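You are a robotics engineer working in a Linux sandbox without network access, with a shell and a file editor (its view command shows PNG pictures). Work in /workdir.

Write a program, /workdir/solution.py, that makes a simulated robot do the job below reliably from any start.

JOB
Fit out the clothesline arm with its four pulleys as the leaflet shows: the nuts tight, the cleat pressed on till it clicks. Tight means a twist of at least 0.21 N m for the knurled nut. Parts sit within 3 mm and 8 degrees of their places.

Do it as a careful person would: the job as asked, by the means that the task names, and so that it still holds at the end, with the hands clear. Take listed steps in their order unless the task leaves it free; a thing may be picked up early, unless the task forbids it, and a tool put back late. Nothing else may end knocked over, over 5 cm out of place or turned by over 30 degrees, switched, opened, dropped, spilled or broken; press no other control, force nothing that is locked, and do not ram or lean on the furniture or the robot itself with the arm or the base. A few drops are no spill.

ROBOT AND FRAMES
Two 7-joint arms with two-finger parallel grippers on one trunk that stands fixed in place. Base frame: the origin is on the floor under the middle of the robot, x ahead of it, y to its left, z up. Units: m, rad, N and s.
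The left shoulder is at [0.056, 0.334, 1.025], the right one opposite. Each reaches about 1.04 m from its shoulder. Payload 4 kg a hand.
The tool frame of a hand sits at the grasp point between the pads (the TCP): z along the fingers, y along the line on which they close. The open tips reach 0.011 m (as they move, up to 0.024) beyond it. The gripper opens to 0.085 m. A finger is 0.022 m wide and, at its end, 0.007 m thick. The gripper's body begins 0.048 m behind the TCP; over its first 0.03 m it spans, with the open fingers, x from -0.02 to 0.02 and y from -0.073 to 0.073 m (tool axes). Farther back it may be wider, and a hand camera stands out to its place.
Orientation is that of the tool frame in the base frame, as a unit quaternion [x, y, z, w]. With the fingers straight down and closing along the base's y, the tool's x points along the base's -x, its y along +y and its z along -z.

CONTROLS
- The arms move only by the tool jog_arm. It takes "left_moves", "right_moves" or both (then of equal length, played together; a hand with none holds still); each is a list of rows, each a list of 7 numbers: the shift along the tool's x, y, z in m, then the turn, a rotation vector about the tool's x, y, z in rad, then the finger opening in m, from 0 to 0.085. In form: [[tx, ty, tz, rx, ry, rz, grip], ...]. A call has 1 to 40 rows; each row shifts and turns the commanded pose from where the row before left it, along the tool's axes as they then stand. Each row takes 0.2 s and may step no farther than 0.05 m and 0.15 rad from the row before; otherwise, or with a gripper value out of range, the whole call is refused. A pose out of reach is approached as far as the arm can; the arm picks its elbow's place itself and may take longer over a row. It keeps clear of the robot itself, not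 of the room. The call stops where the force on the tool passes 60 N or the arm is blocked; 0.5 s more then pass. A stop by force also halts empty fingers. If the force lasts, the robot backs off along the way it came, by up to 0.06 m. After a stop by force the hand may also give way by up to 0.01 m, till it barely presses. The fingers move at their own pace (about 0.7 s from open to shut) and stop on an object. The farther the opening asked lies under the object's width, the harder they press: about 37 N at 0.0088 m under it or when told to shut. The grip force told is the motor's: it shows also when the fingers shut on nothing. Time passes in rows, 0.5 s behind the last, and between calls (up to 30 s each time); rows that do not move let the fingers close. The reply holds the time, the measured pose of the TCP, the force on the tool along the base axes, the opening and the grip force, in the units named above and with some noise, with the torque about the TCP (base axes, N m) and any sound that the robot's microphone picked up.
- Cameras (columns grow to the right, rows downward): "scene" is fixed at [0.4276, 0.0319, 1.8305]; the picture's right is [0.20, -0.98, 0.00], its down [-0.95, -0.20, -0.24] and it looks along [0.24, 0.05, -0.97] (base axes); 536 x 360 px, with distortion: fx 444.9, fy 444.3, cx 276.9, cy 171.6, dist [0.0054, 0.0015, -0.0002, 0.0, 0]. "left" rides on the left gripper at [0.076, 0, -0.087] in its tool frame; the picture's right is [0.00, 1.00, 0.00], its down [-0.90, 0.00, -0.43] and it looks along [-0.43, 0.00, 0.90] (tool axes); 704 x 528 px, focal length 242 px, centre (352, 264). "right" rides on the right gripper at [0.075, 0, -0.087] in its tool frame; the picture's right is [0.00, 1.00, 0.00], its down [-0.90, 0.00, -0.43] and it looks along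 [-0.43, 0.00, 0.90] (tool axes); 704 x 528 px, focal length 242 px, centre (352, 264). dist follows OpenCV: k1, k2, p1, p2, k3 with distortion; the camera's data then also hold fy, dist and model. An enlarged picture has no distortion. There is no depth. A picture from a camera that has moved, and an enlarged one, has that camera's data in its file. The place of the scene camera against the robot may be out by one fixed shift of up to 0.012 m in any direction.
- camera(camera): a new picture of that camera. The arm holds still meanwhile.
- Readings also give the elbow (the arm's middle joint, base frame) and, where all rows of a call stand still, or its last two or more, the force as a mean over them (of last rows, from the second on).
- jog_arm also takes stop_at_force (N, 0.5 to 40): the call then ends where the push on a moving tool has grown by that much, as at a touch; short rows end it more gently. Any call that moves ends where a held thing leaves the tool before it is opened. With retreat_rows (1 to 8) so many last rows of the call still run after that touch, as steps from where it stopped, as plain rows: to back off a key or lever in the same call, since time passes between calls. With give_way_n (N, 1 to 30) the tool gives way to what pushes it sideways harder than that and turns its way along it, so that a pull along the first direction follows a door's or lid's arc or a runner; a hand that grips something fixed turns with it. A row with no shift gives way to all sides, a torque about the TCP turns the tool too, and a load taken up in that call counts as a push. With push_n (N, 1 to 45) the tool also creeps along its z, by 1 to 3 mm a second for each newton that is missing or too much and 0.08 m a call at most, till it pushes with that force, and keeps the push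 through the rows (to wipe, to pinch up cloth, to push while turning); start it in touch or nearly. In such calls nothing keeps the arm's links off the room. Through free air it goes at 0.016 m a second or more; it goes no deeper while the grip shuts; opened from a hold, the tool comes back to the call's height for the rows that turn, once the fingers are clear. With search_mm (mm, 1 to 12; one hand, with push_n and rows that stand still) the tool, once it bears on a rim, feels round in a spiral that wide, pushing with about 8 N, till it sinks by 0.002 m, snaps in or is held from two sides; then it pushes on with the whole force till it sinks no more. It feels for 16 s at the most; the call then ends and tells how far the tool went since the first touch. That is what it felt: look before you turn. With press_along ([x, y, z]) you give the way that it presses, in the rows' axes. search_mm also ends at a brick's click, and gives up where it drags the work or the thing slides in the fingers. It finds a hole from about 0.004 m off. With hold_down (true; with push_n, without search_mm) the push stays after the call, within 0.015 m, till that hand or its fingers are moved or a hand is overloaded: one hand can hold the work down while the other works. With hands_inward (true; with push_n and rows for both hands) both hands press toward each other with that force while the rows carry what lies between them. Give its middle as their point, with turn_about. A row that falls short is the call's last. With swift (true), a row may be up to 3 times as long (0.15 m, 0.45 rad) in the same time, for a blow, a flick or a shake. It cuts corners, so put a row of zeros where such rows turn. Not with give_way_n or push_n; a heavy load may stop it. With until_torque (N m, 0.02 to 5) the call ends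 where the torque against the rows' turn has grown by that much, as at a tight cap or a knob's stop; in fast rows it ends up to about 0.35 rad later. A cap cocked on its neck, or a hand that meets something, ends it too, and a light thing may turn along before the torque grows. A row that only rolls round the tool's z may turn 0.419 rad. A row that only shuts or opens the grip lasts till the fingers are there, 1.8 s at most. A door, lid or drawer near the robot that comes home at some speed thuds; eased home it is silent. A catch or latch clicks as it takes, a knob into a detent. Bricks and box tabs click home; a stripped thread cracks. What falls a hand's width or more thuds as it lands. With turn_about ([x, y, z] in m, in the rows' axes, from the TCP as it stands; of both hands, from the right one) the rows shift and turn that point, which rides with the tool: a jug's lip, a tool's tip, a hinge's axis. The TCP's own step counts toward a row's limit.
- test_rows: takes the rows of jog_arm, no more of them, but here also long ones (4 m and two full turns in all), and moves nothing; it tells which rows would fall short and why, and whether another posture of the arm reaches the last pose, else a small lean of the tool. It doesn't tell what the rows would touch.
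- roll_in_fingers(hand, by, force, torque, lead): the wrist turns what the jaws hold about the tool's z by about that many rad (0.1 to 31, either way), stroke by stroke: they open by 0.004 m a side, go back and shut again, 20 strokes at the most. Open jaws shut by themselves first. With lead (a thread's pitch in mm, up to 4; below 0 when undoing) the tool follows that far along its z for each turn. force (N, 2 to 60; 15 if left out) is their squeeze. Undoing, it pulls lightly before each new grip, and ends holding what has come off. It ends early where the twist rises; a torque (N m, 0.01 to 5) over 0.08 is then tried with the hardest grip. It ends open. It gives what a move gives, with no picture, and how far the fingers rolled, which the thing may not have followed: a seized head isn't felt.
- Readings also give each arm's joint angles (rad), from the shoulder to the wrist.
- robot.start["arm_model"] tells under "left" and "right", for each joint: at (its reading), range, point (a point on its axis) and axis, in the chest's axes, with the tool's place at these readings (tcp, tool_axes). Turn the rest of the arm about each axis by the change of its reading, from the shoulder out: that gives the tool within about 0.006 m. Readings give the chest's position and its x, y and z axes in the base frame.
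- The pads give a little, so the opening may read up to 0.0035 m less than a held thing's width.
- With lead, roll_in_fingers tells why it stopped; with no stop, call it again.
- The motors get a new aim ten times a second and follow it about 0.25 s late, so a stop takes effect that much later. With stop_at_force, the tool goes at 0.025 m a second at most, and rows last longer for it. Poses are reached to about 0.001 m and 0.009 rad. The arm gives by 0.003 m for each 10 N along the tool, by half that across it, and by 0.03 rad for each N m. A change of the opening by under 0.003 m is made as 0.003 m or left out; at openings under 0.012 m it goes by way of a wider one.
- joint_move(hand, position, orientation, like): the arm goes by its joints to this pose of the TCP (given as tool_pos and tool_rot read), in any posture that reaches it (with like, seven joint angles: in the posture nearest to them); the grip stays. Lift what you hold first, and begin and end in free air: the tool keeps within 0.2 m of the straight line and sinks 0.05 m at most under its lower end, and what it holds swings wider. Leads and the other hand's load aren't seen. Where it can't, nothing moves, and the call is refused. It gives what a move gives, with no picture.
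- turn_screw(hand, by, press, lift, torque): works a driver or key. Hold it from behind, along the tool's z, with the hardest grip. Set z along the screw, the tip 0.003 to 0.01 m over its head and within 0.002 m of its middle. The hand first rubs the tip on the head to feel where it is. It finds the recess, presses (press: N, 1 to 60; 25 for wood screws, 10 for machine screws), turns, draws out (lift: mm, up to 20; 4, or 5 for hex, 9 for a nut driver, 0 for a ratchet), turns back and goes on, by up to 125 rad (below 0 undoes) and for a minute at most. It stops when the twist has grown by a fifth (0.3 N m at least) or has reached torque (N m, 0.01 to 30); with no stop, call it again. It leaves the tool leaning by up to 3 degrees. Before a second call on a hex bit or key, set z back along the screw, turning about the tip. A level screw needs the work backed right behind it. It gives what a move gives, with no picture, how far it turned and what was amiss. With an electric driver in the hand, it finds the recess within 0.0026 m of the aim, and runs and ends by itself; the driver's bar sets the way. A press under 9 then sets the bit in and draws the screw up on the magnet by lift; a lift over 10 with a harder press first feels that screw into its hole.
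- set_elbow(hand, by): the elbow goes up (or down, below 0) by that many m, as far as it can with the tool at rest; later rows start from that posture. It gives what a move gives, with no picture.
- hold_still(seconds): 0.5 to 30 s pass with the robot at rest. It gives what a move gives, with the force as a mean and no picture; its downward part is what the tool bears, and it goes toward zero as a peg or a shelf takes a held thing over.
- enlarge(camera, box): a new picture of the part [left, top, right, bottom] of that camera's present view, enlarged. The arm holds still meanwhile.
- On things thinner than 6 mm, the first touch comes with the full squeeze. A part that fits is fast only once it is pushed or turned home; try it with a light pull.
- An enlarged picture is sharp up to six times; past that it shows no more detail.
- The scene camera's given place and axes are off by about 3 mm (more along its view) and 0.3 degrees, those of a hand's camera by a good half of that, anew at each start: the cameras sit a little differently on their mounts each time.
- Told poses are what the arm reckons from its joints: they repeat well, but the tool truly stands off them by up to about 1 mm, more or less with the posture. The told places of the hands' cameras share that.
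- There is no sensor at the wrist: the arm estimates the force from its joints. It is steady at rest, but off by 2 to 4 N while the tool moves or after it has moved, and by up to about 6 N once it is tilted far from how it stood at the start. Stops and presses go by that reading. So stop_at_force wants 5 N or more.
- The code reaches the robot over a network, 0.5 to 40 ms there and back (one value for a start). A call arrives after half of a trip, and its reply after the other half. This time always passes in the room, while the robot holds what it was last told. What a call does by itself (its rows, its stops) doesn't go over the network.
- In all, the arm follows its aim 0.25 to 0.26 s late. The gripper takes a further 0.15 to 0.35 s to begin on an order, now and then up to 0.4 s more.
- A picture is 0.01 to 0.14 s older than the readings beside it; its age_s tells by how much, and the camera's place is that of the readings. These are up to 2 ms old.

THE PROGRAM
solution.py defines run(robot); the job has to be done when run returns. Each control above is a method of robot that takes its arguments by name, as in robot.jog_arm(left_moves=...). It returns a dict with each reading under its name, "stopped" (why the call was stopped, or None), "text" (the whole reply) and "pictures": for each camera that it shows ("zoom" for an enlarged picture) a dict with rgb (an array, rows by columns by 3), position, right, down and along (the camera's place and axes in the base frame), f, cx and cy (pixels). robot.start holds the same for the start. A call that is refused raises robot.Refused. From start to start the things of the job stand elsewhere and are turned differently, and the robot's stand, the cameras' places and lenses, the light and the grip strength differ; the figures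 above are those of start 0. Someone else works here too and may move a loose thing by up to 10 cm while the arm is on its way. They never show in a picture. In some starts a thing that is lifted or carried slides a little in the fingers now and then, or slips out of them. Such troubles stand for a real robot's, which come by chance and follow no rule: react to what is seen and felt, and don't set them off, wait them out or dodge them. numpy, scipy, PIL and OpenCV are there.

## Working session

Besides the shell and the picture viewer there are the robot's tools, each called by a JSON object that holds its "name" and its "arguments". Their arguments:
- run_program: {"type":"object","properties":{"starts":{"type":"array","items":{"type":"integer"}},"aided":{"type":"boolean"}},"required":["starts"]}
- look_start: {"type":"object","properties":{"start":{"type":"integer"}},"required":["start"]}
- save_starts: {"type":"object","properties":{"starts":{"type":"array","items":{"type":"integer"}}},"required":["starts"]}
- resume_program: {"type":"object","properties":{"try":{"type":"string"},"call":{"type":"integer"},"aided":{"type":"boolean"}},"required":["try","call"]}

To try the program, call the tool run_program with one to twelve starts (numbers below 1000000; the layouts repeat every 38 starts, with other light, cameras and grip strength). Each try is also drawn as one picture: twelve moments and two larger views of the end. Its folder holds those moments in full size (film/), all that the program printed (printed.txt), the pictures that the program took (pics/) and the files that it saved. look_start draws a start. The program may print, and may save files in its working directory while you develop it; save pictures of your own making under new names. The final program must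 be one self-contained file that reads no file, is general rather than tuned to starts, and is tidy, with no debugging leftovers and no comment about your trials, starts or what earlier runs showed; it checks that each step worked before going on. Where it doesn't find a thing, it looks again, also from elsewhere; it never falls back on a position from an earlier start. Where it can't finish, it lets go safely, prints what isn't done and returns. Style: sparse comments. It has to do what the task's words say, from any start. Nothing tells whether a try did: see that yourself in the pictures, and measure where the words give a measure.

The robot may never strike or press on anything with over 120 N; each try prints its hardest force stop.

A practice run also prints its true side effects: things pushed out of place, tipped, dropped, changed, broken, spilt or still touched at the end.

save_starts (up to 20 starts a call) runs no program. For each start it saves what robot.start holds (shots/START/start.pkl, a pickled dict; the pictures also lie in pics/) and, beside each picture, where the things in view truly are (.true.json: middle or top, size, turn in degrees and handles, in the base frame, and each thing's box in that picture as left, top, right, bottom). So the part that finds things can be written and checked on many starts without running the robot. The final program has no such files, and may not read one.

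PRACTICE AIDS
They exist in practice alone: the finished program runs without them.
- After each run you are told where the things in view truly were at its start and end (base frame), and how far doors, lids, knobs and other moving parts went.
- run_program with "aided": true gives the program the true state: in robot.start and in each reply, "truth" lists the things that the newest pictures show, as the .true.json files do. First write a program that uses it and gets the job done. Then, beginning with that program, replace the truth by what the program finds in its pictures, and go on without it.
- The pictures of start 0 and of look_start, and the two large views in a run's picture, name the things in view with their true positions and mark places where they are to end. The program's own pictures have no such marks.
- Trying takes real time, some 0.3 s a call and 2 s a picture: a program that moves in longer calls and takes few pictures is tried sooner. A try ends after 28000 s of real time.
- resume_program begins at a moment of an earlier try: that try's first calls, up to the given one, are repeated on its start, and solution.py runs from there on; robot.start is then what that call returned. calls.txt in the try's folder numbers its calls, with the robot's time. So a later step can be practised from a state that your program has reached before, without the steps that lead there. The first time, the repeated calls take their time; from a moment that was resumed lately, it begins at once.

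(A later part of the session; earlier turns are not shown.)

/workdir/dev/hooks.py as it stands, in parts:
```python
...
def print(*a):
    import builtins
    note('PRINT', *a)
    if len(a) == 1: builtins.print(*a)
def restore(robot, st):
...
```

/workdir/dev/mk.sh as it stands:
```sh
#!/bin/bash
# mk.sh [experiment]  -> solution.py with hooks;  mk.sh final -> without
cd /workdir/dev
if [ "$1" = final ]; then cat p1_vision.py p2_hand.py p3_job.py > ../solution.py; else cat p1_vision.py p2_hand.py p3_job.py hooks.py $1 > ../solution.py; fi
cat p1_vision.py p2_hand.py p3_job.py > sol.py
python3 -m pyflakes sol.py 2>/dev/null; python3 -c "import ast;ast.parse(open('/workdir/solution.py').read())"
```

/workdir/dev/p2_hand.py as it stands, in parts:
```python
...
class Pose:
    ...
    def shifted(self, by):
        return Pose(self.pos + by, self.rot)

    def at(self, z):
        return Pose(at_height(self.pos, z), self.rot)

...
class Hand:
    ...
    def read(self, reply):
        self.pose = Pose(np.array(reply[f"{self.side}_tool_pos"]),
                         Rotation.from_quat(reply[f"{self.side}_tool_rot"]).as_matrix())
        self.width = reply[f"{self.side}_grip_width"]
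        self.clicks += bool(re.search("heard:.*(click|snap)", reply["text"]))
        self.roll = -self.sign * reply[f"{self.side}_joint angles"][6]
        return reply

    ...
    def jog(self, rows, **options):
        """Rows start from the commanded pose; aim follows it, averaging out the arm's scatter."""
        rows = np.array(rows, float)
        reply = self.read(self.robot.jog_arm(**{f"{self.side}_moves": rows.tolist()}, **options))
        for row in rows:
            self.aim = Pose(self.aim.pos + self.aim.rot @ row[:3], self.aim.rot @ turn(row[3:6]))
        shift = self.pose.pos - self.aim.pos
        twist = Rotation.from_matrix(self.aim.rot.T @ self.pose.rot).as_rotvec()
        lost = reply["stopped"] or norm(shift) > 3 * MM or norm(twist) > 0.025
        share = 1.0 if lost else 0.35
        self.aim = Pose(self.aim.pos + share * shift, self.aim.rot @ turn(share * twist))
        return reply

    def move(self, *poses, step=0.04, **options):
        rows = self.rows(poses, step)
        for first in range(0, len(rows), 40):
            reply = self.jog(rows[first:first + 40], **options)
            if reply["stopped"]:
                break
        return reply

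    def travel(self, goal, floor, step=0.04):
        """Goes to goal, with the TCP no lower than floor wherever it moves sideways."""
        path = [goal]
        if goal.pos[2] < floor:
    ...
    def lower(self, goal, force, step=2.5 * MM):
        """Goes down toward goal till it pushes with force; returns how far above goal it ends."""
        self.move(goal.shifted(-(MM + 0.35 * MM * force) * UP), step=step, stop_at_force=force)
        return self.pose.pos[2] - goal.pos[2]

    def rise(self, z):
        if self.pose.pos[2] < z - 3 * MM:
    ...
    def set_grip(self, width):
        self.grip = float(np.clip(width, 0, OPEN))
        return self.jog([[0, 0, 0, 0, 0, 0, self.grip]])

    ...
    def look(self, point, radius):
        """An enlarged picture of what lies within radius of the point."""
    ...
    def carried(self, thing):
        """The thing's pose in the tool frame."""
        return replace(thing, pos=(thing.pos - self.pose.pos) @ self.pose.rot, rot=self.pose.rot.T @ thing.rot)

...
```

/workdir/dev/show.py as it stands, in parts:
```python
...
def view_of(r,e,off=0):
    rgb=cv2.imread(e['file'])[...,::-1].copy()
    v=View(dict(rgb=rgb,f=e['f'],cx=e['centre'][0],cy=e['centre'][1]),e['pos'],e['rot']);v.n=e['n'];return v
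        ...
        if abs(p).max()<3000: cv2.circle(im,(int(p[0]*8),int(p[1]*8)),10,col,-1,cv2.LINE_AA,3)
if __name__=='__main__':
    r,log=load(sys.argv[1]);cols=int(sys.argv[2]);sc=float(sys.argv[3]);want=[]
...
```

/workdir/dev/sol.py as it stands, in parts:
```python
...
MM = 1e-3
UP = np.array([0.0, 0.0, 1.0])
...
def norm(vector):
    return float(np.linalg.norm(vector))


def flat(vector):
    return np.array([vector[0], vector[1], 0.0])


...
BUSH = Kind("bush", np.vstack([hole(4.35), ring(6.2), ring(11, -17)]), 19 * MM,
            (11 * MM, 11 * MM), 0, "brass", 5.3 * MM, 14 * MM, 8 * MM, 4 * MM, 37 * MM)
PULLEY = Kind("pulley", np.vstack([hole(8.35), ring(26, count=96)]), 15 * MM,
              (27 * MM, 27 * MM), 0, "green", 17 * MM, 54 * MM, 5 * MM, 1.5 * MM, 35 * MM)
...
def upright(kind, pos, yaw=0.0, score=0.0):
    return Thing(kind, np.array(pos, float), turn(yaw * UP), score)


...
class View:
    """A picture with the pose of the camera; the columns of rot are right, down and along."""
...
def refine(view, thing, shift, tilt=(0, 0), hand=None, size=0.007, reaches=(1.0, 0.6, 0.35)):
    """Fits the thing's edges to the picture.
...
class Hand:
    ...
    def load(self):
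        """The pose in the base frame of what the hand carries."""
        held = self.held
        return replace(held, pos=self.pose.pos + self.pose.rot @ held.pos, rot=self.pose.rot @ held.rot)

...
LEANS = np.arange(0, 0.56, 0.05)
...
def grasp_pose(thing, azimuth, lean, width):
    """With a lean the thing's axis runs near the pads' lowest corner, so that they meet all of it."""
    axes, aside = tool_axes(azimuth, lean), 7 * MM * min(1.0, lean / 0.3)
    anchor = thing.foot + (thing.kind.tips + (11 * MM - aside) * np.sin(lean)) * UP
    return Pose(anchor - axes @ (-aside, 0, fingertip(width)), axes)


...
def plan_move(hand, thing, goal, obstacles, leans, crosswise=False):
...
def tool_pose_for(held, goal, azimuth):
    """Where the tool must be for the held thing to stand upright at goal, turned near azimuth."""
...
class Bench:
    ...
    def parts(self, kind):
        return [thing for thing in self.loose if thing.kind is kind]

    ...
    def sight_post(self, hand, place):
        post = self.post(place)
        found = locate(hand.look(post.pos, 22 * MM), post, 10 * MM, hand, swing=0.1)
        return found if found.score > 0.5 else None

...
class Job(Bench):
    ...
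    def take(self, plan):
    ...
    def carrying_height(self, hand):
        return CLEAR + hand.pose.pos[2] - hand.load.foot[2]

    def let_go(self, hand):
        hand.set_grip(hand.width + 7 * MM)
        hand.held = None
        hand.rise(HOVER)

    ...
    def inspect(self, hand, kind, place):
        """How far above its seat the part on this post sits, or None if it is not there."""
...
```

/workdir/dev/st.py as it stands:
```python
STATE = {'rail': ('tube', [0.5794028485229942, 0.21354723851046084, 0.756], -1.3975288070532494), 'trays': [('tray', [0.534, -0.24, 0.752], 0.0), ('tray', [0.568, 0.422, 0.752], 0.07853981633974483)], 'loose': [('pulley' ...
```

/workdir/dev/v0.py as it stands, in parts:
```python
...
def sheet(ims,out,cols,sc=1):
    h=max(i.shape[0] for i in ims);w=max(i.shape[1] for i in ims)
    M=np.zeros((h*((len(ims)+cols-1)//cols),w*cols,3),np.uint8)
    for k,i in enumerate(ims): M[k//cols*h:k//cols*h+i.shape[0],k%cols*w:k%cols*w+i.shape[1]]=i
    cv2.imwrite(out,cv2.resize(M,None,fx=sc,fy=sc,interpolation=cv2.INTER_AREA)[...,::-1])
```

```bash
cd /workdir/dev && ls; cat state.py; cat x3.py 2>/dev/null | head -40; python3 - <<'E'
import json,glob
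f=glob.glob('/workdir/shots/3/pics/*scene*.true.json')+glob.glob('/workdir/shots/3/*scene*.true.json')
d=json.load(open(f[0])); 
d=d if isinstance(d,list) else d.get('things',d)
print(d[1]); print(d[2]); print(len(d))
E
sed -n '380,400p' ../runs/012_start15/notes.txt | grep -v " fit " | cut -c1-230
```

```text
base0.py
base1.py
e1.py
e2.py
e3.py
e4.py
geo.py
hooks.py
mk.sh
p1_vision.py
p2_hand.py
p3_job.py
show.py
sol.py
st.py
state.py
t1.py
t2.py
t3.py
t4.py
t5.py
t6.py
t7.py
t8.py
v0.py
x1.py
x2.py
x3.py
# state.py run n  -> prints STATE literal of the last state logged at or before call n
import sys,pickle,glob
r=sorted(glob.glob(f'/workdir/runs/*{sys.argv[1]}*'))[-1]
S=[e for e in pickle.load(open(r+'/log.pkl','rb')) if e['what']=='state' and e['n']<=int(sys.argv[2])][-1]
print('STATE =',repr(S['state']).replace('np.float64','float'))
def exp(robot):
    job = restore(robot, STATE); job.rail.pos[2] = 0.758
    for kind, place in ((PULLEY, 1), (GUARD, 1), (CLEAT, 4), (NUT, 1)):
        job.fit(kind, place)
    job.overview(0.06)
DEV = exp
{'name': 'pulley bush', 'centre': [0.617, 0.456, 0.753], 'size': [0.022, 0.022, 0.019], 'yaw': -86.0, 'tilt': 0, 'foot_top_z': [0.744, 0.763], 'box': [119, 197, 129, 206]}
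{'name': 'line pulley', 'centre': [0.775, 0.435, 0.751], 'size': [0.054, 0.054, 0.015], 'yaw': -86.0, 'tilt': 0, 'foot_top_z': [0.744, 0.759], 'box': [116, 128, 139, 150]}
16
PRINT pulley 3 gap 13.156872800677899 entry 27.000000000000025 [ 0.49  0.6  13.16]
  #208 jog_ l n9 t304.8 r550 p[ 700.3 -177.8  794.7] w52.4 F[-4.9  4.2 18.2] T[-0.09  0.2  -0.08] q6 0.76 q7 -0.19 {'stop_at_force': 20}  
  #209 jog_ l n9 t307.1 r560 p[ 700.8 -178.8  788.2] w52.0 F[-8.2  6.1 32.3] T[-0.07 -0.01  0.08] q6 0.72 q7 -0.20 {'stop_at_force': 28}  
  #210 jog_ l n1 t309.0 r565 p[ 700.8 -178.7  788.2] w59.1 F[-1.4  0.5  2.2] T[-0.24  0.04  0.07] q6 0.72 q7 -0.20   
  #211 jog_ l n3 t310.1 r567 p[ 697.1 -175.8  799.1] w59.1 F[-0.8 -0.2 -0.4] T[-0.06 -0.04 -0.03] q6 0.82 q7 -0.17   
INSPECT [211]  pulley 3
PRINT above 0.00807570001584057 clicks 0
PUSH_HOME [212]  pulley 3 0.00807570001584057 30
  #213 jog_ l n1 t311.6 r571 p[ 696.8 -176.   800.4] w52.4 F[-0.2 -0.2 -0.1] T[-0.05  0.12 -0.07] q6 0.81 q7 -0.17   
  #214 jog_ l n5 t313.1 r576 p[ 688.7 -170.2  823.1] w52.4 F[-4.   0.5  9.9] T[ 0.   -0.06  0.02] q6 1.14 q7 -0.10   
TROUBLE push_home the left hand did not get there: out of reach
PRINT the left hand did not get there: out of reach; trying again
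FREE_HANDS [214] 
```

```bash
cd /workdir/dev && python3 - <<'E'
s=open('p2_hand.py').read()
s=s.replace('''        lost = reply["stopped"] or norm(shift) > 3 * MM or norm(twist) > 0.025
        share = 1.0 if lost else 0.35
''','''        if reply["stopped"]:
            share = 1.0
        elif "stop_at_force" in options and norm(shift) > 1.2 * MM:
            share = 0.0
        else:
            share = 1.0 if norm(shift) > 3 * MM or norm(twist) > 0.025 else 0.35
''')
s=s.replace('''        self.move(goal.shifted(-(MM + 0.35 * MM * force) * UP), step=step, stop_at_force=force)
        return''','''        self.move(goal.shifted(-(MM + 0.35 * MM * force) * UP), step=step, stop_at_force=force)
        if self.pose.pos[2] > self.aim.pos[2] + 1.2 * MM:
            self.move(self.aim.at(self.pose.pos[2]))
        return''')
open('p2_hand.py','w').write(s)
E
python3 state.py 012_start3 147 > st.py
cat > x4.py <<'E'
def near_truth(p):
    return [(t['name'][-6:], [int(round(c * 1e3)) for c in t['centre']], t['yaw'], t['tilt']) for t in SPY.truth if norm(flat(np.array(t['centre']) - p)) < 0.02]
def exp(robot):
    job = restore(robot, STATE)
    place = 1
    seat, obstacles = job.seat(PULLEY, place), job.obstacles(but_place=place)
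    plan = min((p for t in job.parts(PULLEY) for p in plan_move(job.left, t, seat, obstacles, LEANS)), key=lambda p: p.cost)
    job.take(plan); hand = plan.hand
    height = job.carrying_height(hand)
    pose = tool_pose_for(hand.held, seat, plan.put)
    hand.travel(pose.at(height).shifted(-0.075 * pose.heading), height, 0.03)
    post = job.sight_post(hand, place)
    job.rail.pos += flat(post.pos - job.post(place).pos)
    seat = job.seat(PULLEY, place)
    offs = [(0, 0)] * 5 + [(0.6, 0), (-0.6, 0), (0, 0.6), (0, -0.6), (1.1, 0), (-1.1, 0), (0, 1.1), (0, -1.1)]
    for i, o in enumerate(offs):
        o = np.array([*o, 0]) * MM
        pose = tool_pose_for(hand.held, seat, plan.put + 0.11)
        hand.move(pose.shifted(o + 22 * MM * UP), step=0.02)
        r = hand.move(pose.shifted(o + 15.5 * MM * UP))
        err = (hand.pose.pos - pose.pos) / MM
        hand.set_grip(62 * MM); hand.held = None
        above = job.inspect(hand, PULLEY, place)
        print('TRIAL', i, err, np.array(r['left_ft_force']), 'above', above, near_truth(seat.pos))
        t = replace(seat, pos=seat.pos + max(0, above or 0) * UP)
        g = grasp_pose(t, plan.put, 0, PULLEY.width)
        hand.move(g, step=0.005); hand.set_grip(0)
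        hand.held = hand.carried(t); hand.held.pos[1] = 0
        hand.move(g.at(g.pos[2] + 24 * MM - max(0, above or 0)), step=0.005)
        f = refine(hand.look(hand.load.pos, 35 * MM), hand.load, (0.7, 0.7, 0.7), hand=hand)
        hand.held = hand.carried(f)
        print('  lifted', near_truth(seat.pos), hand.width)
DEV = exp
E
./mk.sh "st.py x4.py"
```

```text
(no output)
```

{"name": "resume_program", "arguments": {"try": "runs/012_start3", "call": 147, "aided": true}}

```text
start 3: the program ran to its end; ended at 315 s after 112 calls; force stops 0; side effects: pa pulley3 is still touched; picture: runs/013_start3/film.png
truly, at the start (base frame, m): clothesline arm middle [0.755, 0.056, 0.77], turned -90.0 degrees; pulley bush middle [0.617, 0.456, 0.753], turned -86.0 degrees; line pulley middle [0.775, 0.435, 0.751], turned -86.0 degrees; line guard middle [0.779, -0.207, 0.758], turned -95.0 degrees; pulley bush middle [0.621, 0.402, 0.753], turned -86.0 degrees; line pulley middle [0.782, 0.335, 0.751], turned -86.0 degrees; line guard middle [0.774, -0.261, 0.758], turned -95.0 degrees; pulley bush middle [0.625, 0.348, 0.753], turned -86.0 degrees; line pulley middle [0.689, 0.43, 0.751], turned -86.0 degrees; line guard middle [0.769, -0.315, 0.758], turned -95.0 degrees; pulley bush middle [0.628, 0.294, 0.753], turned -86.0 degrees; line pulley middle [0.696, 0.33, 0.751], turned -86.0 degrees; line guard middle [0.765, -0.369, 0.758], turned -95.0 degrees; knurled nut middle [0.696, -0.2, 0.752], turned -95.0 degrees; knurled nut middle [0.691, -0.254, 0.752], turned -95.0 degrees; knurled nut middle [0.687, -0.308, 0.752], turned -95.0 degrees
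truly, at the end (base frame, m): clothesline arm middle [0.653, 0.064, 0.77], turned -77.0 degrees; pulley bush middle [0.679, -0.045, 0.768], turned 142.0 degrees; line pulley middle [0.775, 0.435, 0.751], turned -86.0 degrees; line guard middle [0.779, -0.207, 0.758], turned -95.0 degrees; pulley bush middle [0.641, 0.111, 0.789], turned -46.0 degrees; line pulley middle [0.782, 0.335, 0.751], turned -86.0 degrees; line guard middle [0.774, -0.261, 0.758], turned -95.0 degrees; pulley bush middle [0.623, 0.189, 0.768], turned -98.0 degrees; line pulley middle [0.689, 0.43, 0.751], turned -86.0 degrees; line guard middle [0.769, -0.315, 0.758], turned -95.0 degrees; pulley bush middle [0.66, 0.033, 0.768], turned -108.0 degrees; line pulley middle [0.641, 0.111, 0.79], turned -29.0 degrees; line guard middle [0.765, -0.369, 0.758], turned -95.0 degrees; knurled nut middle [0.696, -0.2, 0.752], turned -95.0 degrees; knurled nut middle [0.691, -0.254, 0.752], turned -95.0 degrees; knurled nut middle [0.687, -0.308, 0.752], turned -95.0 degrees
```

```bash
cd /workdir/runs; d=$(ls -d 013*); echo $d; grep -E "^PRINT|Trace|Error" $d/notes.txt | cut -c1-220
```

```text
013_start3
PRINT TRIAL 0 [ 0.65 -0.22 15.08] [0.5 0.  1.1] above None [('y bush', [643, 109, 767], -116.0, 0), ('pulley', [643, 109, 769], -99.0, 5)]
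PRINT   lifted [('y bush', [643, 110, 792], -116.0, 0), ('pulley', [643, 110, 793], -99.0, 5)] 0.0529
PRINT TRIAL 1 [ 0.44 -0.43 15.52] [-1.1 -1.3  0.6] above 7.452664068563486e-05 [('y bush', [643, 109, 768], -106.0, 0), ('pulley', [643, 109, 768], -89.0, 5)]
PRINT   lifted [('y bush', [643, 110, 792], -106.0, 0), ('pulley', [643, 110, 793], -89.0, 5)] 0.0537
PRINT TRIAL 2 [ 0.25 -0.06 15.58] [-0.2  0.8  0.6] above 0.0004480782962186236 [('y bush', [643, 110, 768], -101.0, 0), ('pulley', [643, 110, 768], -84.0, 5)]
PRINT   lifted [('y bush', [644, 110, 768], -103.0, 0), ('pulley', [644, 110, 768], -86.0, 5)] 0.0365
PRINT TRIAL 3 [-0.65  0.28 23.97] [-7.   3.  15.1] above -0.00014799788274799663 [('y bush', [644, 110, 768], -103.0, 0), ('pulley', [644, 110, 768], -86.0, 5)]
PRINT   lifted [('y bush', [640, 111, 791], -105.0, 0), ('pulley', [640, 111, 792], -87.0, 5)] 0.0537
PRINT TRIAL 4 [-0.91  0.54 15.86] [-2.8 -1.3  0.7] above 0.003705101308357883 [('y bush', [641, 111, 768], -92.0, 0), ('pulley', [641, 111, 768], -75.0, 5)]
PRINT   lifted [('y bush', [641, 111, 786], -92.0, 0), ('pulley', [641, 111, 787], -75.0, 5)] 0.0537
PRINT TRIAL 5 [ 1.07  0.08 15.56] [-0.8  0.  -0.2] above 0.003363963692309735 [('y bush', [641, 111, 768], -84.0, 0), ('pulley', [641, 111, 768], -67.0, 5)]
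PRINT   lifted [('y bush', [641, 111, 789], -84.0, 0), ('pulley', [641, 111, 790], -67.0, 4)] 0.0524
PRINT TRIAL 6 [-0.34  0.28 15.92] [ 0.6  1.5 -0.8] above 0.0022433700064939943 [('y bush', [642, 111, 768], -76.0, 0), ('pulley', [642, 111, 768], -59.0, 4)]
PRINT   lifted [('y bush', [642, 110, 789], -77.0, 0), ('pulley', [642, 110, 790], -60.0, 4)] 0.0537
PRINT TRIAL 7 [-0.17  0.41 15.17] [-0.8  0.   1.3] above 0.0023257237186569135 [('y bush', [641, 110, 768], -73.0, 0), ('pulley', [641, 110, 768], -56.0, 4)]
PRINT   lifted [('y bush', [642, 111, 788], -73.0, 0), ('pulley', [642, 111, 789], -56.0, 4)] 0.054
PRINT TRIAL 8 [-0.07 -0.47 14.8 ] [-1.   1.9  0.4] above 0.0032473211583484707 [('y bush', [641, 111, 768], -70.0, 0), ('pulley', [641, 111, 768], -53.0, 4)]
PRINT   lifted [('y bush', [641, 111, 787], -70.0, 0), ('pulley', [641, 111, 788], -53.0, 4)] 0.0543
PRINT TRIAL 9 [ 0.51  0.13 15.34] [-3.1  0.4  1. ] above 0.0024484934942096137 [('y bush', [641, 111, 768], -65.0, 0), ('pulley', [641, 111, 768], -48.0, 4)]
PRINT   lifted [('y bush', [642, 111, 789], -65.0, 0), ('pulley', [642, 111, 790], -47.0, 4)] 0.0543
PRINT TRIAL 10 [-0.56  0.29 15.33] [-0.2  1.2 -0.2] above 0.0021871834291165015 [('y bush', [642, 111, 768], -58.0, 0), ('pulley', [642, 111, 768], -41.0, 4)]
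PRINT   lifted [('y bush', [641, 111, 788], -58.0, 1), ('pulley', [641, 111, 789], -41.0, 3)] 0.0532
PRINT TRIAL 11 [-0.06  0.61 15.52] [-1.4 -1.   0.4] above 0.0033807898968643 [('y bush', [642, 111, 768], -48.0, 0), ('pulley', [642, 111, 768], -31.0, 4)]
PRINT   lifted [('y bush', [641, 111, 787], -48.0, 0), ('pulley', [641, 111, 788], -31.0, 4)] 0.0532
PRINT TRIAL 12 [ 0.28 -0.36 15.69] [-1.5  2.3  1.8] above 0.002464022517473685 [('y bush', [641, 111, 768], -46.0, 0), ('pulley', [641, 111, 768], -29.0, 4)]
PRINT   lifted [('y bush', [641, 111, 789], -46.0, 0), ('pulley', [641, 111, 790], -29.0, 4)] 0.054
```

```bash
cd /workdir/dev && cat show.py && cat > t9.py <<'E'
import sys,pickle,glob
from sol import *
from PIL import Image
np.set_printoptions(precision=2,suppress=True)
def load(run):
    r=sorted(glob.glob(f'/workdir/runs/*{run}*'))[-1]
    return r,pickle.load(open(r+'/log.pkl','rb'))
def getview(r,L,n):
    e=[e for e in L if e['what']=='view' and e['n']==n][0]
    k=[x['n'] for x in L if x['what']=='view'].index(n)
    files=sorted(glob.glob(r+'/pics/*zoom*.png'))
    pic=dict(rgb=np.array(Image.open(files[k]).convert('RGB')),f=e['f'],cx=e['centre'][0],cy=e['centre'][1])
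    return View(pic,e['pos'],e['rot']),e
if __name__=='__main__':
  for run,ns in (('012_start3',(165,189,195,201,244,250,256)),('012_start0',(138,174,180)),('012_start15',(148,212)),('012_start7',(139,157,173,191))):
    r,L=load(run)
    for n in ns:
        v,e=getview(r,L,n)
        f=max([x for x in L if x['what']=='fit' and x['n']==n],key=lambda x:x['score'])
        t=upright(PULLEY,f['pos'])
        g=refine(v,t,(1,1,2),(0.1,0.1),reaches=(2,1.4,1,0.6,0.35))
        print(run,n,'was',f['pos']*1e3,round(f['score'],2),'now',g.pos*1e3,round(g.score,2),'axis deg',np.degrees(g.rot[:2,2]), 'heading',e['trot'][:2,0])
E
python3 t9.py
```

```text
import pickle,sys,glob,importlib
from sol import *
from v0 import sheet
np.set_printoptions(precision=2,suppress=True,linewidth=200)
KINDS={k.name:k for k in globals().copy().values() if isinstance(k,Kind)}
def folder(r):
    return r if '/' in r else sorted(glob.glob(f'/workdir/runs/*{r}'))[-1]
def load(r):
    r=folder(r);log=pickle.load(open(r+'/log.pkl','rb'))
    files=sorted(glob.glob(r+'/pics/*_zoom.png'),key=lambda p:int(p.split('/')[-1].split('_')[0]))
    views=[e for e in log if e['what']=='view']
    for e,f in zip(views[::-1],files[::-1]): e['file']=f
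    return r,log
def view_of(r,e,off=0):
    rgb=cv2.imread(e['file'])[...,::-1].copy()
    v=View(dict(rgb=rgb,f=e['f'],cx=e['centre'][0],cy=e['centre'][1]),e['pos'],e['rot']);v.n=e['n'];return v
def hand_of(e):
    h=Hand.__new__(Hand);h.pose=Pose(e['tpos'],e['trot']);h.width=e['width'];return h
def draw(im,v,t,col=(255,0,0)):
    for p in v.project(t.pos+t.kind.edges[:,:3]@t.rot.T):
        if abs(p).max()<3000: cv2.circle(im,(int(p[0]*8),int(p[1]*8)),10,col,-1,cv2.LINE_AA,3)
if __name__=='__main__':
    r,log=load(sys.argv[1]);cols=int(sys.argv[2]);sc=float(sys.argv[3]);want=[]
    for a in sys.argv[4:]:
        lo,_,hi=a.partition('-');want+=range(int(lo),int(hi or lo)+1)
    ims=[]
    for e in log:
        if e['what']=='view' and e['n'] in want:
            v=view_of(r,e);im=v.rgb.copy();txt=str(e['n'])
            for f in log:
                if f['what']=='fit' and f['n']==e['n']:
                    draw(im,v,Thing(KINDS[f['kind']],f['pos'],f['rot']));txt+=f" {f['kind'][:3]}{f['score']:.2f}"
            cv2.putText(im,txt,(5,30),0,1,(255,255,0),2);ims.append(im)
    sheet(ims,'/tmp/a.png',cols,sc)
012_start3 165 was [624.84 186.88 776.94] 0.52 now [624.48 187.2  776.04] 0.88 axis deg [ 4.01 -0.2 ] heading [ 0.97 -0.25]
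012_start3 189 was [643.48 109.76 784.99] 0.45 now [643.7  109.72 784.98] 0.88 axis deg [ 5.86 -1.46] heading [ 0.93 -0.36]
012_start3 195 was [643.13 109.61 785.21] 0.83 now [642.8  109.76 784.47] 0.83 axis deg [0.71 0.33] heading [ 0.93 -0.36]
012_start3 201 was [642.89 110.03 780.65] 0.82 now [642.91 110.04 780.61] 0.81 axis deg [0.38 0.2 ] heading [ 0.93 -0.36]
012_start3 244 was [680.06 -46.31 779.82] 0.74 now [680.55 -46.61 781.17] 0.88 axis deg [ 1.52 -0.02] heading [ 0.84 -0.52]
012_start3 250 was [680.17 -46.5  780.85] 0.72 now [680.47 -46.65 781.47] 0.85 axis deg [ 2.06 -0.49] heading [ 0.84 -0.52]
012_start3 256 was [679.99 -46.64 780.25] 0.45 now [680.46 -46.95 780.54] 0.79 axis deg [ 7.96 -3.91] heading [ 0.84 -0.52]
012_start0 138 was [672.02 206.23 773.52] 0.82 now [672.17 206.2  773.76] 0.85 axis deg [0.58 0.86] heading [ 0.98 -0.21]
012_start0 174 was [671.78  46.46 783.96] 0.85 now [672.2   46.3  784.78] 0.89 axis deg [0.92 0.73] heading [ 0.9  -0.42]
012_start0 180 was [672.08  46.09 783.32] 0.38 now [672.89  45.77 783.71] 0.86 axis deg [ 9.58 -3.95] heading [ 0.9  -0.42]
012_start15 148 was [643.84  55.29 778.88] 0.83 now [644.19  55.15 779.48] 0.86 axis deg [ 0.59 -0.09] heading [ 0.9  -0.43]
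012_start15 212 was [ 700.97 -178.57  783.08] 0.51 now [ 702.01 -179.48  783.99] 0.98 axis deg [ 8.8  -7.78] heading [ 0.71 -0.56]Traceback (most recent call last):
  File "/workdir/dev/t9.py", line 18, in <module>
    v,e=getview(r,L,n)
        ~~~~~~~^^^^^^^
  File "/workdir/dev/t9.py", line 9, in getview
    e=[e for e in L if e['what']=='view' and e['n']==n][0]
      ~~~~~~~~~~~~~~~~~~~~~~~~~~~~~~~~~~~~~~~~~~~~~~~~~^^^
IndexError: list index out of range
```

```bash
cd /workdir/dev && cat > x5.py <<'E'
def near_truth(p):
    return [(t['name'][-4:], [int(round(c * 1e3)) for c in t['centre']], t['yaw'], t['tilt']) for t in SPY.truth if norm(flat(np.array(t['centre']) - p)) < 0.02]
def tiltfit(hand, t):
    g = refine(hand.look(t.pos, 35 * MM), t, (1, 1, 2), (0.1, 0.1), hand, reaches=(2, 1.4, 1, 0.6, 0.35))
    return g
def over(job, place):
    seat, obstacles = job.seat(PULLEY, place), job.obstacles(but_place=place)
    plan = min((p for t in job.parts(PULLEY) for p in plan_move(job.left, t, seat, obstacles, LEANS)), key=lambda p: p.cost)
    job.take(plan); hand = plan.hand
    height = job.carrying_height(hand)
    pose = tool_pose_for(hand.held, seat, plan.put)
    hand.travel(pose.at(height).shifted(-0.075 * pose.heading), height, 0.03)
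    post = job.sight_post(hand, place)
    job.rail.pos += flat(post.pos - job.post(place).pos)
    b = job.seat(BUSH, place); f = refine(hand.look(b.pos, 22 * MM), b, (1, 1, 0), hand=hand)
    print('bush off', (f.pos - b.pos) / MM, f.score)
    seat = job.seat(PULLEY, place)
    pose = tool_pose_for(hand.held, seat, plan.put)
    hand.travel(pose.shifted(31 * MM * UP), height, 0.025)
    return plan, hand, seat, pose
def exp(robot):
    job = restore(robot, STATE)
    for place in (0, 1):
        plan, hand, seat, pose = over(job, place)
        for o in ((0, 0), (-0.7, 0), (0, 0.7), (0.7, 0), (0, -0.7)):
            o = np.array([*o, 0]) * MM
            pose = tool_pose_for(hand.held, seat, plan.put)
            r = hand.move(pose.shifted(o + 19 * MM * UP)); F0 = np.array(r['left_ft_force']); T0 = np.array(r['left_ft_torque'])
            print('START', place, o / MM, near_truth(seat.pos))
            for h in (16.5, 15, 13.5, 12, 10.5, 9, 7.5, 6, 4, 2):
                r = hand.move(pose.shifted(o + h * MM * UP), stop_at_force=30)
                F = np.array(r['left_ft_force']) - F0
                print('  ', h, (hand.pose.pos - pose.pos) / MM, F, np.array(r['left_ft_torque']) - T0, hand.width * 1e3)
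                if F[2] > 7: break
            g = tiltfit(hand, hand.load)
            print('  end', (g.pos - seat.pos) / MM, np.degrees(g.rot[:2, 2]), round(g.score, 2), near_truth(seat.pos))
            hand.move(pose.shifted(o + 22 * MM * UP), step=0.005)
            g = tiltfit(hand, hand.load); hand.held = hand.carried(g)
            print('  up', (g.pos - seat.pos) / MM, np.degrees(g.rot[:2, 2]), round(g.score, 2), near_truth(seat.pos))
        hand.move(tool_pose_for(hand.held, seat, plan.put).shifted(15.5 * MM * UP))
        job.let_go(hand); g = tiltfit(hand, seat); job.fitted.append((PULLEY, place))
        print('DROP', (g.pos - seat.pos) / MM, np.degrees(g.rot[:2, 2]), round(g.score, 2), near_truth(seat.pos))
    for place in (2, 3):
        plan, hand, seat, pose = over(job, place)
        hand.move(pose.shifted(15.5 * MM * UP), step=0.005)
        e = (hand.pose.pos - pose.pos) / MM
        job.let_go(hand); g = tiltfit(hand, seat); job.fitted.append((PULLEY, place))
        print('DROP', e, (g.pos - seat.pos) / MM, np.degrees(g.rot[:2, 2]), round(g.score, 2), near_truth(seat.pos))
DEV = exp
E
./mk.sh "st.py x5.py"
```

```text
(no output)
```

{"name": "resume_program", "arguments": {"try": "runs/012_start3", "call": 147, "aided": true}}

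```text
start 3: the program ran to its end; ended at 343 s after 166 calls; force stops 0; side effects: none; picture: runs/014_start3/film.png
truly, at the start (base frame, m): clothesline arm middle [0.755, 0.056, 0.77], turned -90.0 degrees; pulley bush middle [0.617, 0.456, 0.753], turned -86.0 degrees; line pulley middle [0.775, 0.435, 0.751], turned -86.0 degrees; line guard middle [0.779, -0.207, 0.758], turned -95.0 degrees; pulley bush middle [0.621, 0.402, 0.753], turned -86.0 degrees; line pulley middle [0.782, 0.335, 0.751], turned -86.0 degrees; line guard middle [0.774, -0.261, 0.758], turned -95.0 degrees; pulley bush middle [0.625, 0.348, 0.753], turned -86.0 degrees; line pulley middle [0.689, 0.43, 0.751], turned -86.0 degrees; line guard middle [0.769, -0.315, 0.758], turned -95.0 degrees; pulley bush middle [0.628, 0.294, 0.753], turned -86.0 degrees; line pulley middle [0.696, 0.33, 0.751], turned -86.0 degrees; line guard middle [0.765, -0.369, 0.758], turned -95.0 degrees; knurled nut middle [0.696, -0.2, 0.752], turned -95.0 degrees; knurled nut middle [0.691, -0.254, 0.752], turned -95.0 degrees; knurled nut middle [0.687, -0.308, 0.752], turned -95.0 degrees
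truly, at the end (base frame, m): clothesline arm middle [0.653, 0.063, 0.77], turned -77.0 degrees; pulley bush middle [0.679, -0.046, 0.767], turned 142.0 degrees; line pulley middle [0.679, -0.045, 0.782], turned -126.0 degrees; line guard middle [0.779, -0.207, 0.758], turned -95.0 degrees; line pulley middle [0.661, 0.032, 0.768], turned -112.0 degrees; line guard middle [0.774, -0.261, 0.758], turned -95.0 degrees; line pulley middle [0.643, 0.11, 0.78], turned -122.0 degrees; line guard middle [0.769, -0.315, 0.758], turned -95.0 degrees; pulley bush middle [0.661, 0.032, 0.767], turned -108.0 degrees; line pulley middle [0.623, 0.187, 0.78], turned -99.0 degrees; line guard middle [0.765, -0.369, 0.758], turned -95.0 degrees; knurled nut middle [0.696, -0.2, 0.752], turned -95.0 degrees; knurled nut middle [0.691, -0.254, 0.752], turned -95.0 degrees; knurled nut middle [0.687, -0.308, 0.752], turned -95.0 degrees; knurled nut middle [0.682, -0.362, 0.752], turned -95.0 degrees; line cleat middle [0.629, -0.276, 0.756], turned -5.0 degrees
```

```bash
cd /workdir/runs; d=$(ls -d 0*|tail -1); echo $d; grep -E "^PRINT|Trace|Error" $d/notes.txt | cut -c7-220
```

```text
014_start3
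bush off [0.73 0.8  0.  ] 0.9375
START 0 [0. 0. 0.] [('bush', [625, 188, 768], -98.0, 0), ('lley', [624, 187, 787], -100.0, 0)]
   16.5 [ 0.18  0.27 15.8 ] [ 0.2 -0.3  0.4] [ 0.03 -0.07  0.13] 53.699999999999996
   15 [ 0.48  0.17 14.5 ] [ 0.6 -0.3  0.8] [-0.11 -0.02  0.12] 53.699999999999996
   13.5 [ 0.08  0.27 13.8 ] [0.3 0.1 0.7] [-0.15 -0.01  0.12] 53.699999999999996
   12 [-0.02  0.27 12.3 ] [-0.1 -0.5  0.6] [ 0.   -0.14  0.1 ] 53.699999999999996
   10.5 [-0.02  0.27 12.3 ] [-0.3 -0.3  3. ] [ 0.   -0.11  0.11] 53.699999999999996
   9 [ 0.08  0.27 12.3 ] [-1.5  0.1  6.5] [ 0.01 -0.08  0.1 ] 53.699999999999996
   7.5 [ 0.08  0.27 12.3 ] [-2.2  0.3  8.2] [ 0.02 -0.08  0.12] 53.699999999999996
  end [-0.05  0.29 12.18] [-0.08 -0.18] 0.92 [('bush', [625, 188, 767], -98.0, 0), ('lley', [625, 188, 780], -100.0, 0)]
  up [ 0.55  0.09 21.79] [-0.16 -0.22] 0.9 [('bush', [626, 188, 777], -98.0, 0), ('lley', [625, 187, 790], -100.0, 0)]
START 0 [-0.7  0.   0. ] [('bush', [624, 188, 774], -99.0, 0), ('lley', [624, 187, 787], -100.0, 0)]
   16.5 [-0.77 -0.04 16.  ] [-0.1  0.6 -0.3] [-0.13 -0.01  0.  ] 53.699999999999996
   15 [-0.77  0.26 14.9 ] [ 0.   0.6 -0.4] [-0.09 -0.02  0.03] 53.699999999999996
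   13.5 [-0.87  0.16 13.5 ] [ 0.2  1.  -0.4] [-0.07  0.04  0.09] 53.699999999999996
   12 [-0.87 -0.64 12.1 ] [ 0.5  1.1 -0.2] [-0.13  0.09  0.08] 53.699999999999996
   10.5 [-0.77 -0.74 12.1 ] [0.2 1.2 2.4] [-0.11  0.13  0.08] 53.699999999999996
   9 [-0.77 -0.74 12.1 ] [-1.2  0.6  5.7] [-0.11  0.16  0.09] 53.699999999999996
   7.5 [-0.67 -0.74 12.1 ] [-1.5  1.5  7.3] [-0.07  0.17  0.08] 53.699999999999996
  end [-0.68 -0.7  12.04] [-0.08 -0.19] 0.92 [('bush', [624, 187, 767], -99.0, 0), ('lley', [624, 187, 780], -100.0, 0)]
  up [-1.17 -0.1  21.97] [-0.15 -0.24] 0.91 [('bush', [624, 188, 777], -99.0, 0), ('lley', [624, 187, 790], -100.0, 0)]
START 0 [0.  0.7 0. ] [('bush', [625, 188, 774], -98.0, 1), ('lley', [625, 188, 787], -100.0, 1)]
   16.5 [ 0.11  0.47 16.37] [0.3 0.4 0.2] [-0.01  0.01  0.04] 53.699999999999996
   15 [ 0.41  0.27 15.07] [ 0.6  0.4 -0.7] [-0.05  0.03 -0.03] 53.699999999999996
   13.5 [ 0.31  0.37 13.87] [-0.1  0.2 -0.4] [-0.02 -0.01 -0.01] 53.699999999999996
   12 [ 0.21  0.47 12.97] [-0.5 -1.7  0.1] [ 0.05 -0.03 -0.01] 53.699999999999996
   10.5 [ 0.11  0.37 12.17] [-1.3 -2.4  2.5] [ 0.15  0.   -0.02] 53.699999999999996
   9 [ 0.21  0.37 12.17] [-2.2 -1.9  4.7] [ 0.15  0.02 -0.01] 53.699999999999996
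   7.5 [ 0.31  0.37 12.17] [-3.  -1.7  7.6] [0.17 0.05 0.04] 53.699999999999996
  end [ 0.29  0.35 12.13] [0.09 0.12] 0.91 [('bush', [625, 188, 768], -98.0, 0), ('lley', [625, 188, 780], -100.0, 0)]
  up [-0.32  1.06 21.26] [0.14 0.12] 0.92 [('bush', [625, 188, 777], -98.0, 0), ('lley', [625, 188, 789], -100.0, 0)]
START 0 [0.7 0.  0. ] [('bush', [625, 188, 774], -98.0, 0), ('lley', [625, 188, 787], -100.0, 0)]
   16.5 [ 0.3   0.48 16.56] [0.9 0.5 0.6] [-0.09  0.06  0.01] 53.699999999999996
   15 [ 0.6   0.48 14.96] [-1.1  1.3  1.4] [-0.12  0.16 -0.02] 53.699999999999996
   13.5 [ 0.8  -0.22 13.46] [0.  1.7 1. ] [-0.06  0.14  0.07] 53.699999999999996
   12 [ 0.6   0.28 12.16] [0.8 1.2 1. ] [0.02 0.05 0.13] 53.699999999999996
   10.5 [ 0.8   0.18 12.06] [-0.3  1.4  4.1] [0.01 0.13 0.13] 53.699999999999996
   9 [ 0.9   0.18 12.06] [-0.9  1.6  5.8] [0.01 0.15 0.13] 53.699999999999996
   7.5 [ 0.9   0.18 12.06] [-2.4  2.   9.1] [0.02 0.14 0.15] 53.699999999999996
  end [ 0.93  0.19 12.03] [-0.14 -0.1 ] 0.91 [('bush', [626, 188, 767], -98.0, 0), ('lley', [626, 188, 780], -100.0, 0)]
  up [ 0.73  0.01 21.44] [-0.21 -0.19] 0.9 [('bush', [626, 188, 777], -98.0, 0), ('lley', [626, 187, 789], -100.0, 0)]
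START 0 [ 0.  -0.7  0. ] [('bush', [626, 187, 775], -98.0, 0), ('lley', [625, 187, 787], -100.0, 0)]
   16.5 [ 0.3  -0.52 16.35] [0.6 0.2 0. ] [ 0.02 -0.01  0.03] 53.699999999999996
   15 [ 0.1  -0.32 15.35] [ 0.8 -0.5 -0.4] [0.03 0.02 0.1 ] 53.699999999999996
   13.5 [ 0.2  -0.52 12.75] [0.6 0.4 0.6] [ 0.16  0.07 -0.02] 53.699999999999996
   12 [-0.1  -0.72 11.85] [0.7 0.8 1. ] [ 0.16  0.1  -0.08] 53.699999999999996
   10.5 [ 0.2  -0.82 11.95] [-0.1  0.8  2. ] [ 0.12  0.04 -0.09] 53.699999999999996
   9 [ 0.2  -0.72 11.95] [-1.4  0.3  5. ] [ 0.11  0.07 -0.09] 53.699999999999996
   7.5 [ 0.3  -0.82 11.95] [-2.3  0.7  7. ] [ 0.09  0.08 -0.09] 53.699999999999996
   6 [ 0.3  -0.82 11.85] [-3.4  1.   9.9] [ 0.08  0.09 -0.1 ] 53.699999999999996
  end [ 0.27 -0.83 11.83] [0.21 0.11] 0.9 [('bush', [625, 187, 768], -98.0, 0), ('lley', [625, 187, 780], -100.0, 0)]
  up [ 0.16 -0.73 22.05] [0.29 0.09] 0.9 [('bush', [625, 187, 778], -98.0, 0), ('lley', [625, 187, 790], -100.0, 1)]
DROP [-0.68  0.26  2.72] [-6.4  -0.26] 0.25 [('bush', [625, 187, 768], -98.0, 0), ('lley', [624, 187, 780], -99.0, 0)]
bush off [0.18 0.31 0.  ] 0.9583333333333334
START 1 [0. 0. 0.] [('bush', [644, 110, 768], -115.0, 0), ('lley', [644, 109, 787], -121.0, 0)]
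   16.5 [-0.16 -0.43 16.43] [0.3 0.1 0.5] [-0.06  0.04  0.02] 53.199999999999996
   15 [ 0.14  0.77 14.93] [0.3 0.1 0.4] [-0.02  0.05  0.02] 53.199999999999996
   13.5 [-0.26 -0.43 13.63] [ 0.4 -0.1  0.4] [ 0.02  0.02 -0.01] 53.199999999999996
   12 [-0.06  0.07 13.63] [-1.   0.5  3.8] [ 0.07  0.04 -0.03] 53.199999999999996
   10.5 [ 0.04  0.07 13.53] [-1.5  0.5  5.4] [ 0.11  0.04 -0.03] 53.199999999999996
   9 [ 0.24 -0.03 13.53] [-1.9  0.7  6.7] [ 0.1   0.01 -0.07] 53.199999999999996
   7.5 [ 1.04 -0.03 12.83] [-2.2  1.   8.3] [ 0.08 -0.01 -0.03] 53.199999999999996
  end [ 0.97 -0.01 12.62] [-0.33 -0.2 ] 0.94 [('bush', [644, 110, 767], -115.0, 0), ('lley', [645, 110, 781], -121.0, 0)]
  up [-0.13  0.09 21.76] [-0.25 -0.19] 0.93 [('bush', [643, 110, 776], -115.0, 0), ('lley', [643, 110, 790], -121.0, 0)]
START 1 [-0.7  0.   0. ] [('bush', [643, 110, 774], -115.0, 1), ('lley', [643, 110, 787], -121.0, 1)]
   16.5 [-0.46 -0.04 16.16] [ 0.4 -1.  -0.6] [0.06 0.02 0.01] 53.199999999999996
   15 [-0.36 -0.04 14.96] [-0.9 -0.1 -0.4] [-0.07  0.    0.02] 53.199999999999996
   13.5 [-0.36  0.16 13.76] [ 1.5 -0.3 -0.7] [-0.01  0.14  0.02] 53.199999999999996
   12 [-0.56 -0.14 12.76] [1.8 0.  0.5] [-0.1   0.17 -0.03] 53.199999999999996
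   10.5 [-0.56 -0.14 12.76] [0.6 0.5 3.8] [-0.11  0.19 -0.04] 53.199999999999996
   9 [-0.56 -0.14 12.76] [0.  0.7 5.7] [-0.1   0.19 -0.04] 53.199999999999996
   7.5 [-0.46 -0.14 12.56] [-1.1  1.1  8.2] [-0.08  0.21 -0.04] 53.199999999999996
  end [-0.45 -0.12 12.5 ] [-0.31 -0.1 ] 0.94 [('bush', [643, 110, 767], -115.0, 0), ('lley', [643, 110, 780], -121.0, 0)]
  up [-1.78  0.18 21.42] [-0.13 -0.13] 0.93 [('bush', [642, 110, 776], -115.0, 0), ('lley', [642, 110, 789], -121.0, 0)]
START 1 [0.  0.7 0. ] [('bush', [643, 110, 773], -115.0, 0), ('lley', [643, 111, 786], -121.0, 0)]
   16.5 [-0.5   0.57 16.02] [ 0.1 -1.  -1.2] [ 0.03  0.08 -0.04] 53.199999999999996
   15 [-0.3   0.37 15.62] [-1.2 -0.3  0.1] [ 0.06  0.05 -0.07] 53.199999999999996
   13.5 [ 0.4   0.67 13.52] [-1.3 -0.9  0.3] [ 0.08  0.   -0.05] 53.199999999999996
   12 [ 0.3   0.67 12.52] [-0.4  0.1  1.3] [ 0.03 -0.05 -0.04] 53.199999999999996
   10.5 [ 0.3   0.67 12.42] [-1.1  0.7  3.7] [ 0.05 -0.05 -0.04] 53.199999999999996
   9 [ 0.3   0.57 12.42] [-2.3  1.   6.7] [ 0.07 -0.03 -0.05] 53.199999999999996
   7.5 [ 0.4   0.57 12.42] [-2.8  1.3  8.1] [ 0.06 -0.04 -0.04] 53.199999999999996
  end [ 0.39  0.58 12.37] [ 0.07 -0.05] 0.94 [('bush', [644, 110, 767], -115.0, 0), ('lley', [644, 110, 780], -120.0, 0)]
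  up [ 0.09  0.78 21.62] [ 0.1  -0.03] 0.92 [('bush', [643, 111, 776], -115.0, 0), ('lley', [644, 111, 789], -120.0, 0)]
START 1 [0.7 0.  0. ] [('bush', [644, 110, 774], -116.0, 0), ('lley', [644, 110, 787], -121.0, 0)]
   16.5 [ 1.2  -0.03 18.02] [-0.4  0.1  1.3] [ 0.   -0.08  0.03] 53.199999999999996
   15 [ 1.1  -0.03 14.32] [1.6 0.7 1.9] [-0.02 -0.18 -0.06] 53.199999999999996
   13.5 [ 1.    0.17 13.32] [1.9 0.7 2.2] [ 0.01  0.06 -0.04] 53.199999999999996
   12 [ 1.2   0.27 12.42] [2.3 0.8 2.6] [-0.01  0.03 -0.02] 53.199999999999996
   10.5 [ 1.2   0.27 12.42] [1.2 1.1 5.9] [ 0.02  0.06 -0.01] 53.199999999999996
   9 [ 1.2   0.27 12.42] [0.7 1.4 7.5] [ 0.01  0.1  -0.02] 53.199999999999996
  end [ 1.22  0.27 12.37] [-0.11  0.04] 0.93 [('bush', [644, 110, 767], -115.0, 0), ('lley', [645, 110, 780], -120.0, 0)]
  up [ 1.13  0.17 21.92] [-0.19  0.05] 0.91 [('bush', [644, 110, 777], -115.0, 0), ('lley', [645, 110, 790], -120.0, 0)]
START 1 [ 0.  -0.7  0. ] [('bush', [643, 109, 774], -115.0, 0), ('lley', [644, 110, 786], -120.0, 0)]
   16.5 [ 0.11 -0.12 16.12] [0.3 0.9 0.5] [-0.16  0.05 -0.02] 53.199999999999996
   15 [ 0.11 -0.42 14.72] [ 1.6  1.7 -0.5] [-0.14 -0.04  0.01] 53.199999999999996
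   13.5 [ 0.21 -0.52 14.22] [0.7 2.6 1. ] [-0.12 -0.01  0.03] 53.199999999999996
   12 [ 0.31 -0.62 12.52] [-0.2  2.7  1.7] [-0.08 -0.16  0.07] 53.199999999999996
   10.5 [ 0.21 -0.52 12.52] [0.1 2.9 3.2] [-0.12 -0.17  0.1 ] 53.199999999999996
   9 [ 0.21 -0.52 12.52] [-0.2  3.1  4.8] [-0.11 -0.15  0.08] 53.199999999999996
   7.5 [ 0.21 -0.52 12.42] [-1.4  3.6  7.6] [-0.11 -0.12  0.08] 53.199999999999996
  end [ 0.21 -0.51 12.4 ] [-0.03  0.03] 0.92 [('bush', [643, 109, 767], -115.0, 0), ('lley', [644, 109, 780], -121.0, 0)]
  up [-0.71 -1.02 21.92] [0.12 0.02] 0.91 [('bush', [642, 109, 777], -115.0, 0), ('lley', [643, 109, 790], -121.0, 0)]
DROP [0.15 0.48 1.99] [11.68  4.47] 0.12 [('bush', [643, 109, 768], -117.0, 0), ('lley', [643, 110, 780], -122.0, 0)]
bush off [ 0.38 -0.42  0.  ] 0.9930555555555556
DROP [ 0.07 -0.46 15.24] [ 0.38  0.09 -0.18] [1.16 0.41] 0.88 [('lley', [661, 32, 768], -112.0, 1), ('bush', [661, 32, 767], -108.0, 0)]
bush off [-0.18 -0.47  0.  ] 0.8888888888888888
DROP [-0.34  0.02 14.27] [-0.11  0.13  1.24] [ 2.43 -6.3 ] 0.15 [('bush', [679, -46, 767], 142.0, 0), ('lley', [679, -45, 782], -126.0, 1)]
```

```bash
cd /workdir/dev && grep -nE "^PRINT (bush off|DROP)|@[0-9]+ fit (bush|pulley)" ../runs/014_start3/notes.txt | awk '{print $2,$3,$4,$5,$6,$7}' | tail -22; python3 - <<'E'
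from show import *
r,log=load('014_start3')
vs=[e for e in log if e['what']=='view']
ims=[view_of(r,e).rgb for e in (vs[1],vs[3],vs[-7],vs[-6],vs[-2],vs[-1])]
sheet(ims,'/tmp/a.png',3,0.75)
E
```

```text
@100 fit pulley [642.73 109.95 787.5
@102 fit pulley [641.4 110.25 796.42]
@111 fit pulley [643.57 110.65 787.37]
@113 fit pulley [643.27 110.85 796.62]
@121 fit pulley [644.4 110.34 787.37]
@123 fit pulley [644.32 110.24 796.92]
@132 fit pulley [643.4 109.55 787.4
@134 fit pulley [642.47 109.05 796.92]
@138 fit pulley [643.34 110.55 776.99]
DROP [0.15 0.48 1.99] [11.68 4.47]
@140 fit pulley [781.45 335.76 758.9
@144 fit pulley [781.68 335.76 758.74]
@147 fit bush [660.82 31.77 777.
bush off [ 0.38 -0.42 0.
@152 fit pulley [660.82 32.28 774.82]
DROP [ 0.07 -0.46 15.24] [
@154 fit pulley [775.15 434.93 758.94]
@158 fit pulley [774.92 434. 758.97]
@161 fit bush [679.28 -45.81 777.
bush off [-0.18 -0.47 0. ]
@166 fit pulley [679.34 -45.21 776.24]
DROP [-0.34 0.02 14.27] [-0.11 0.13
```

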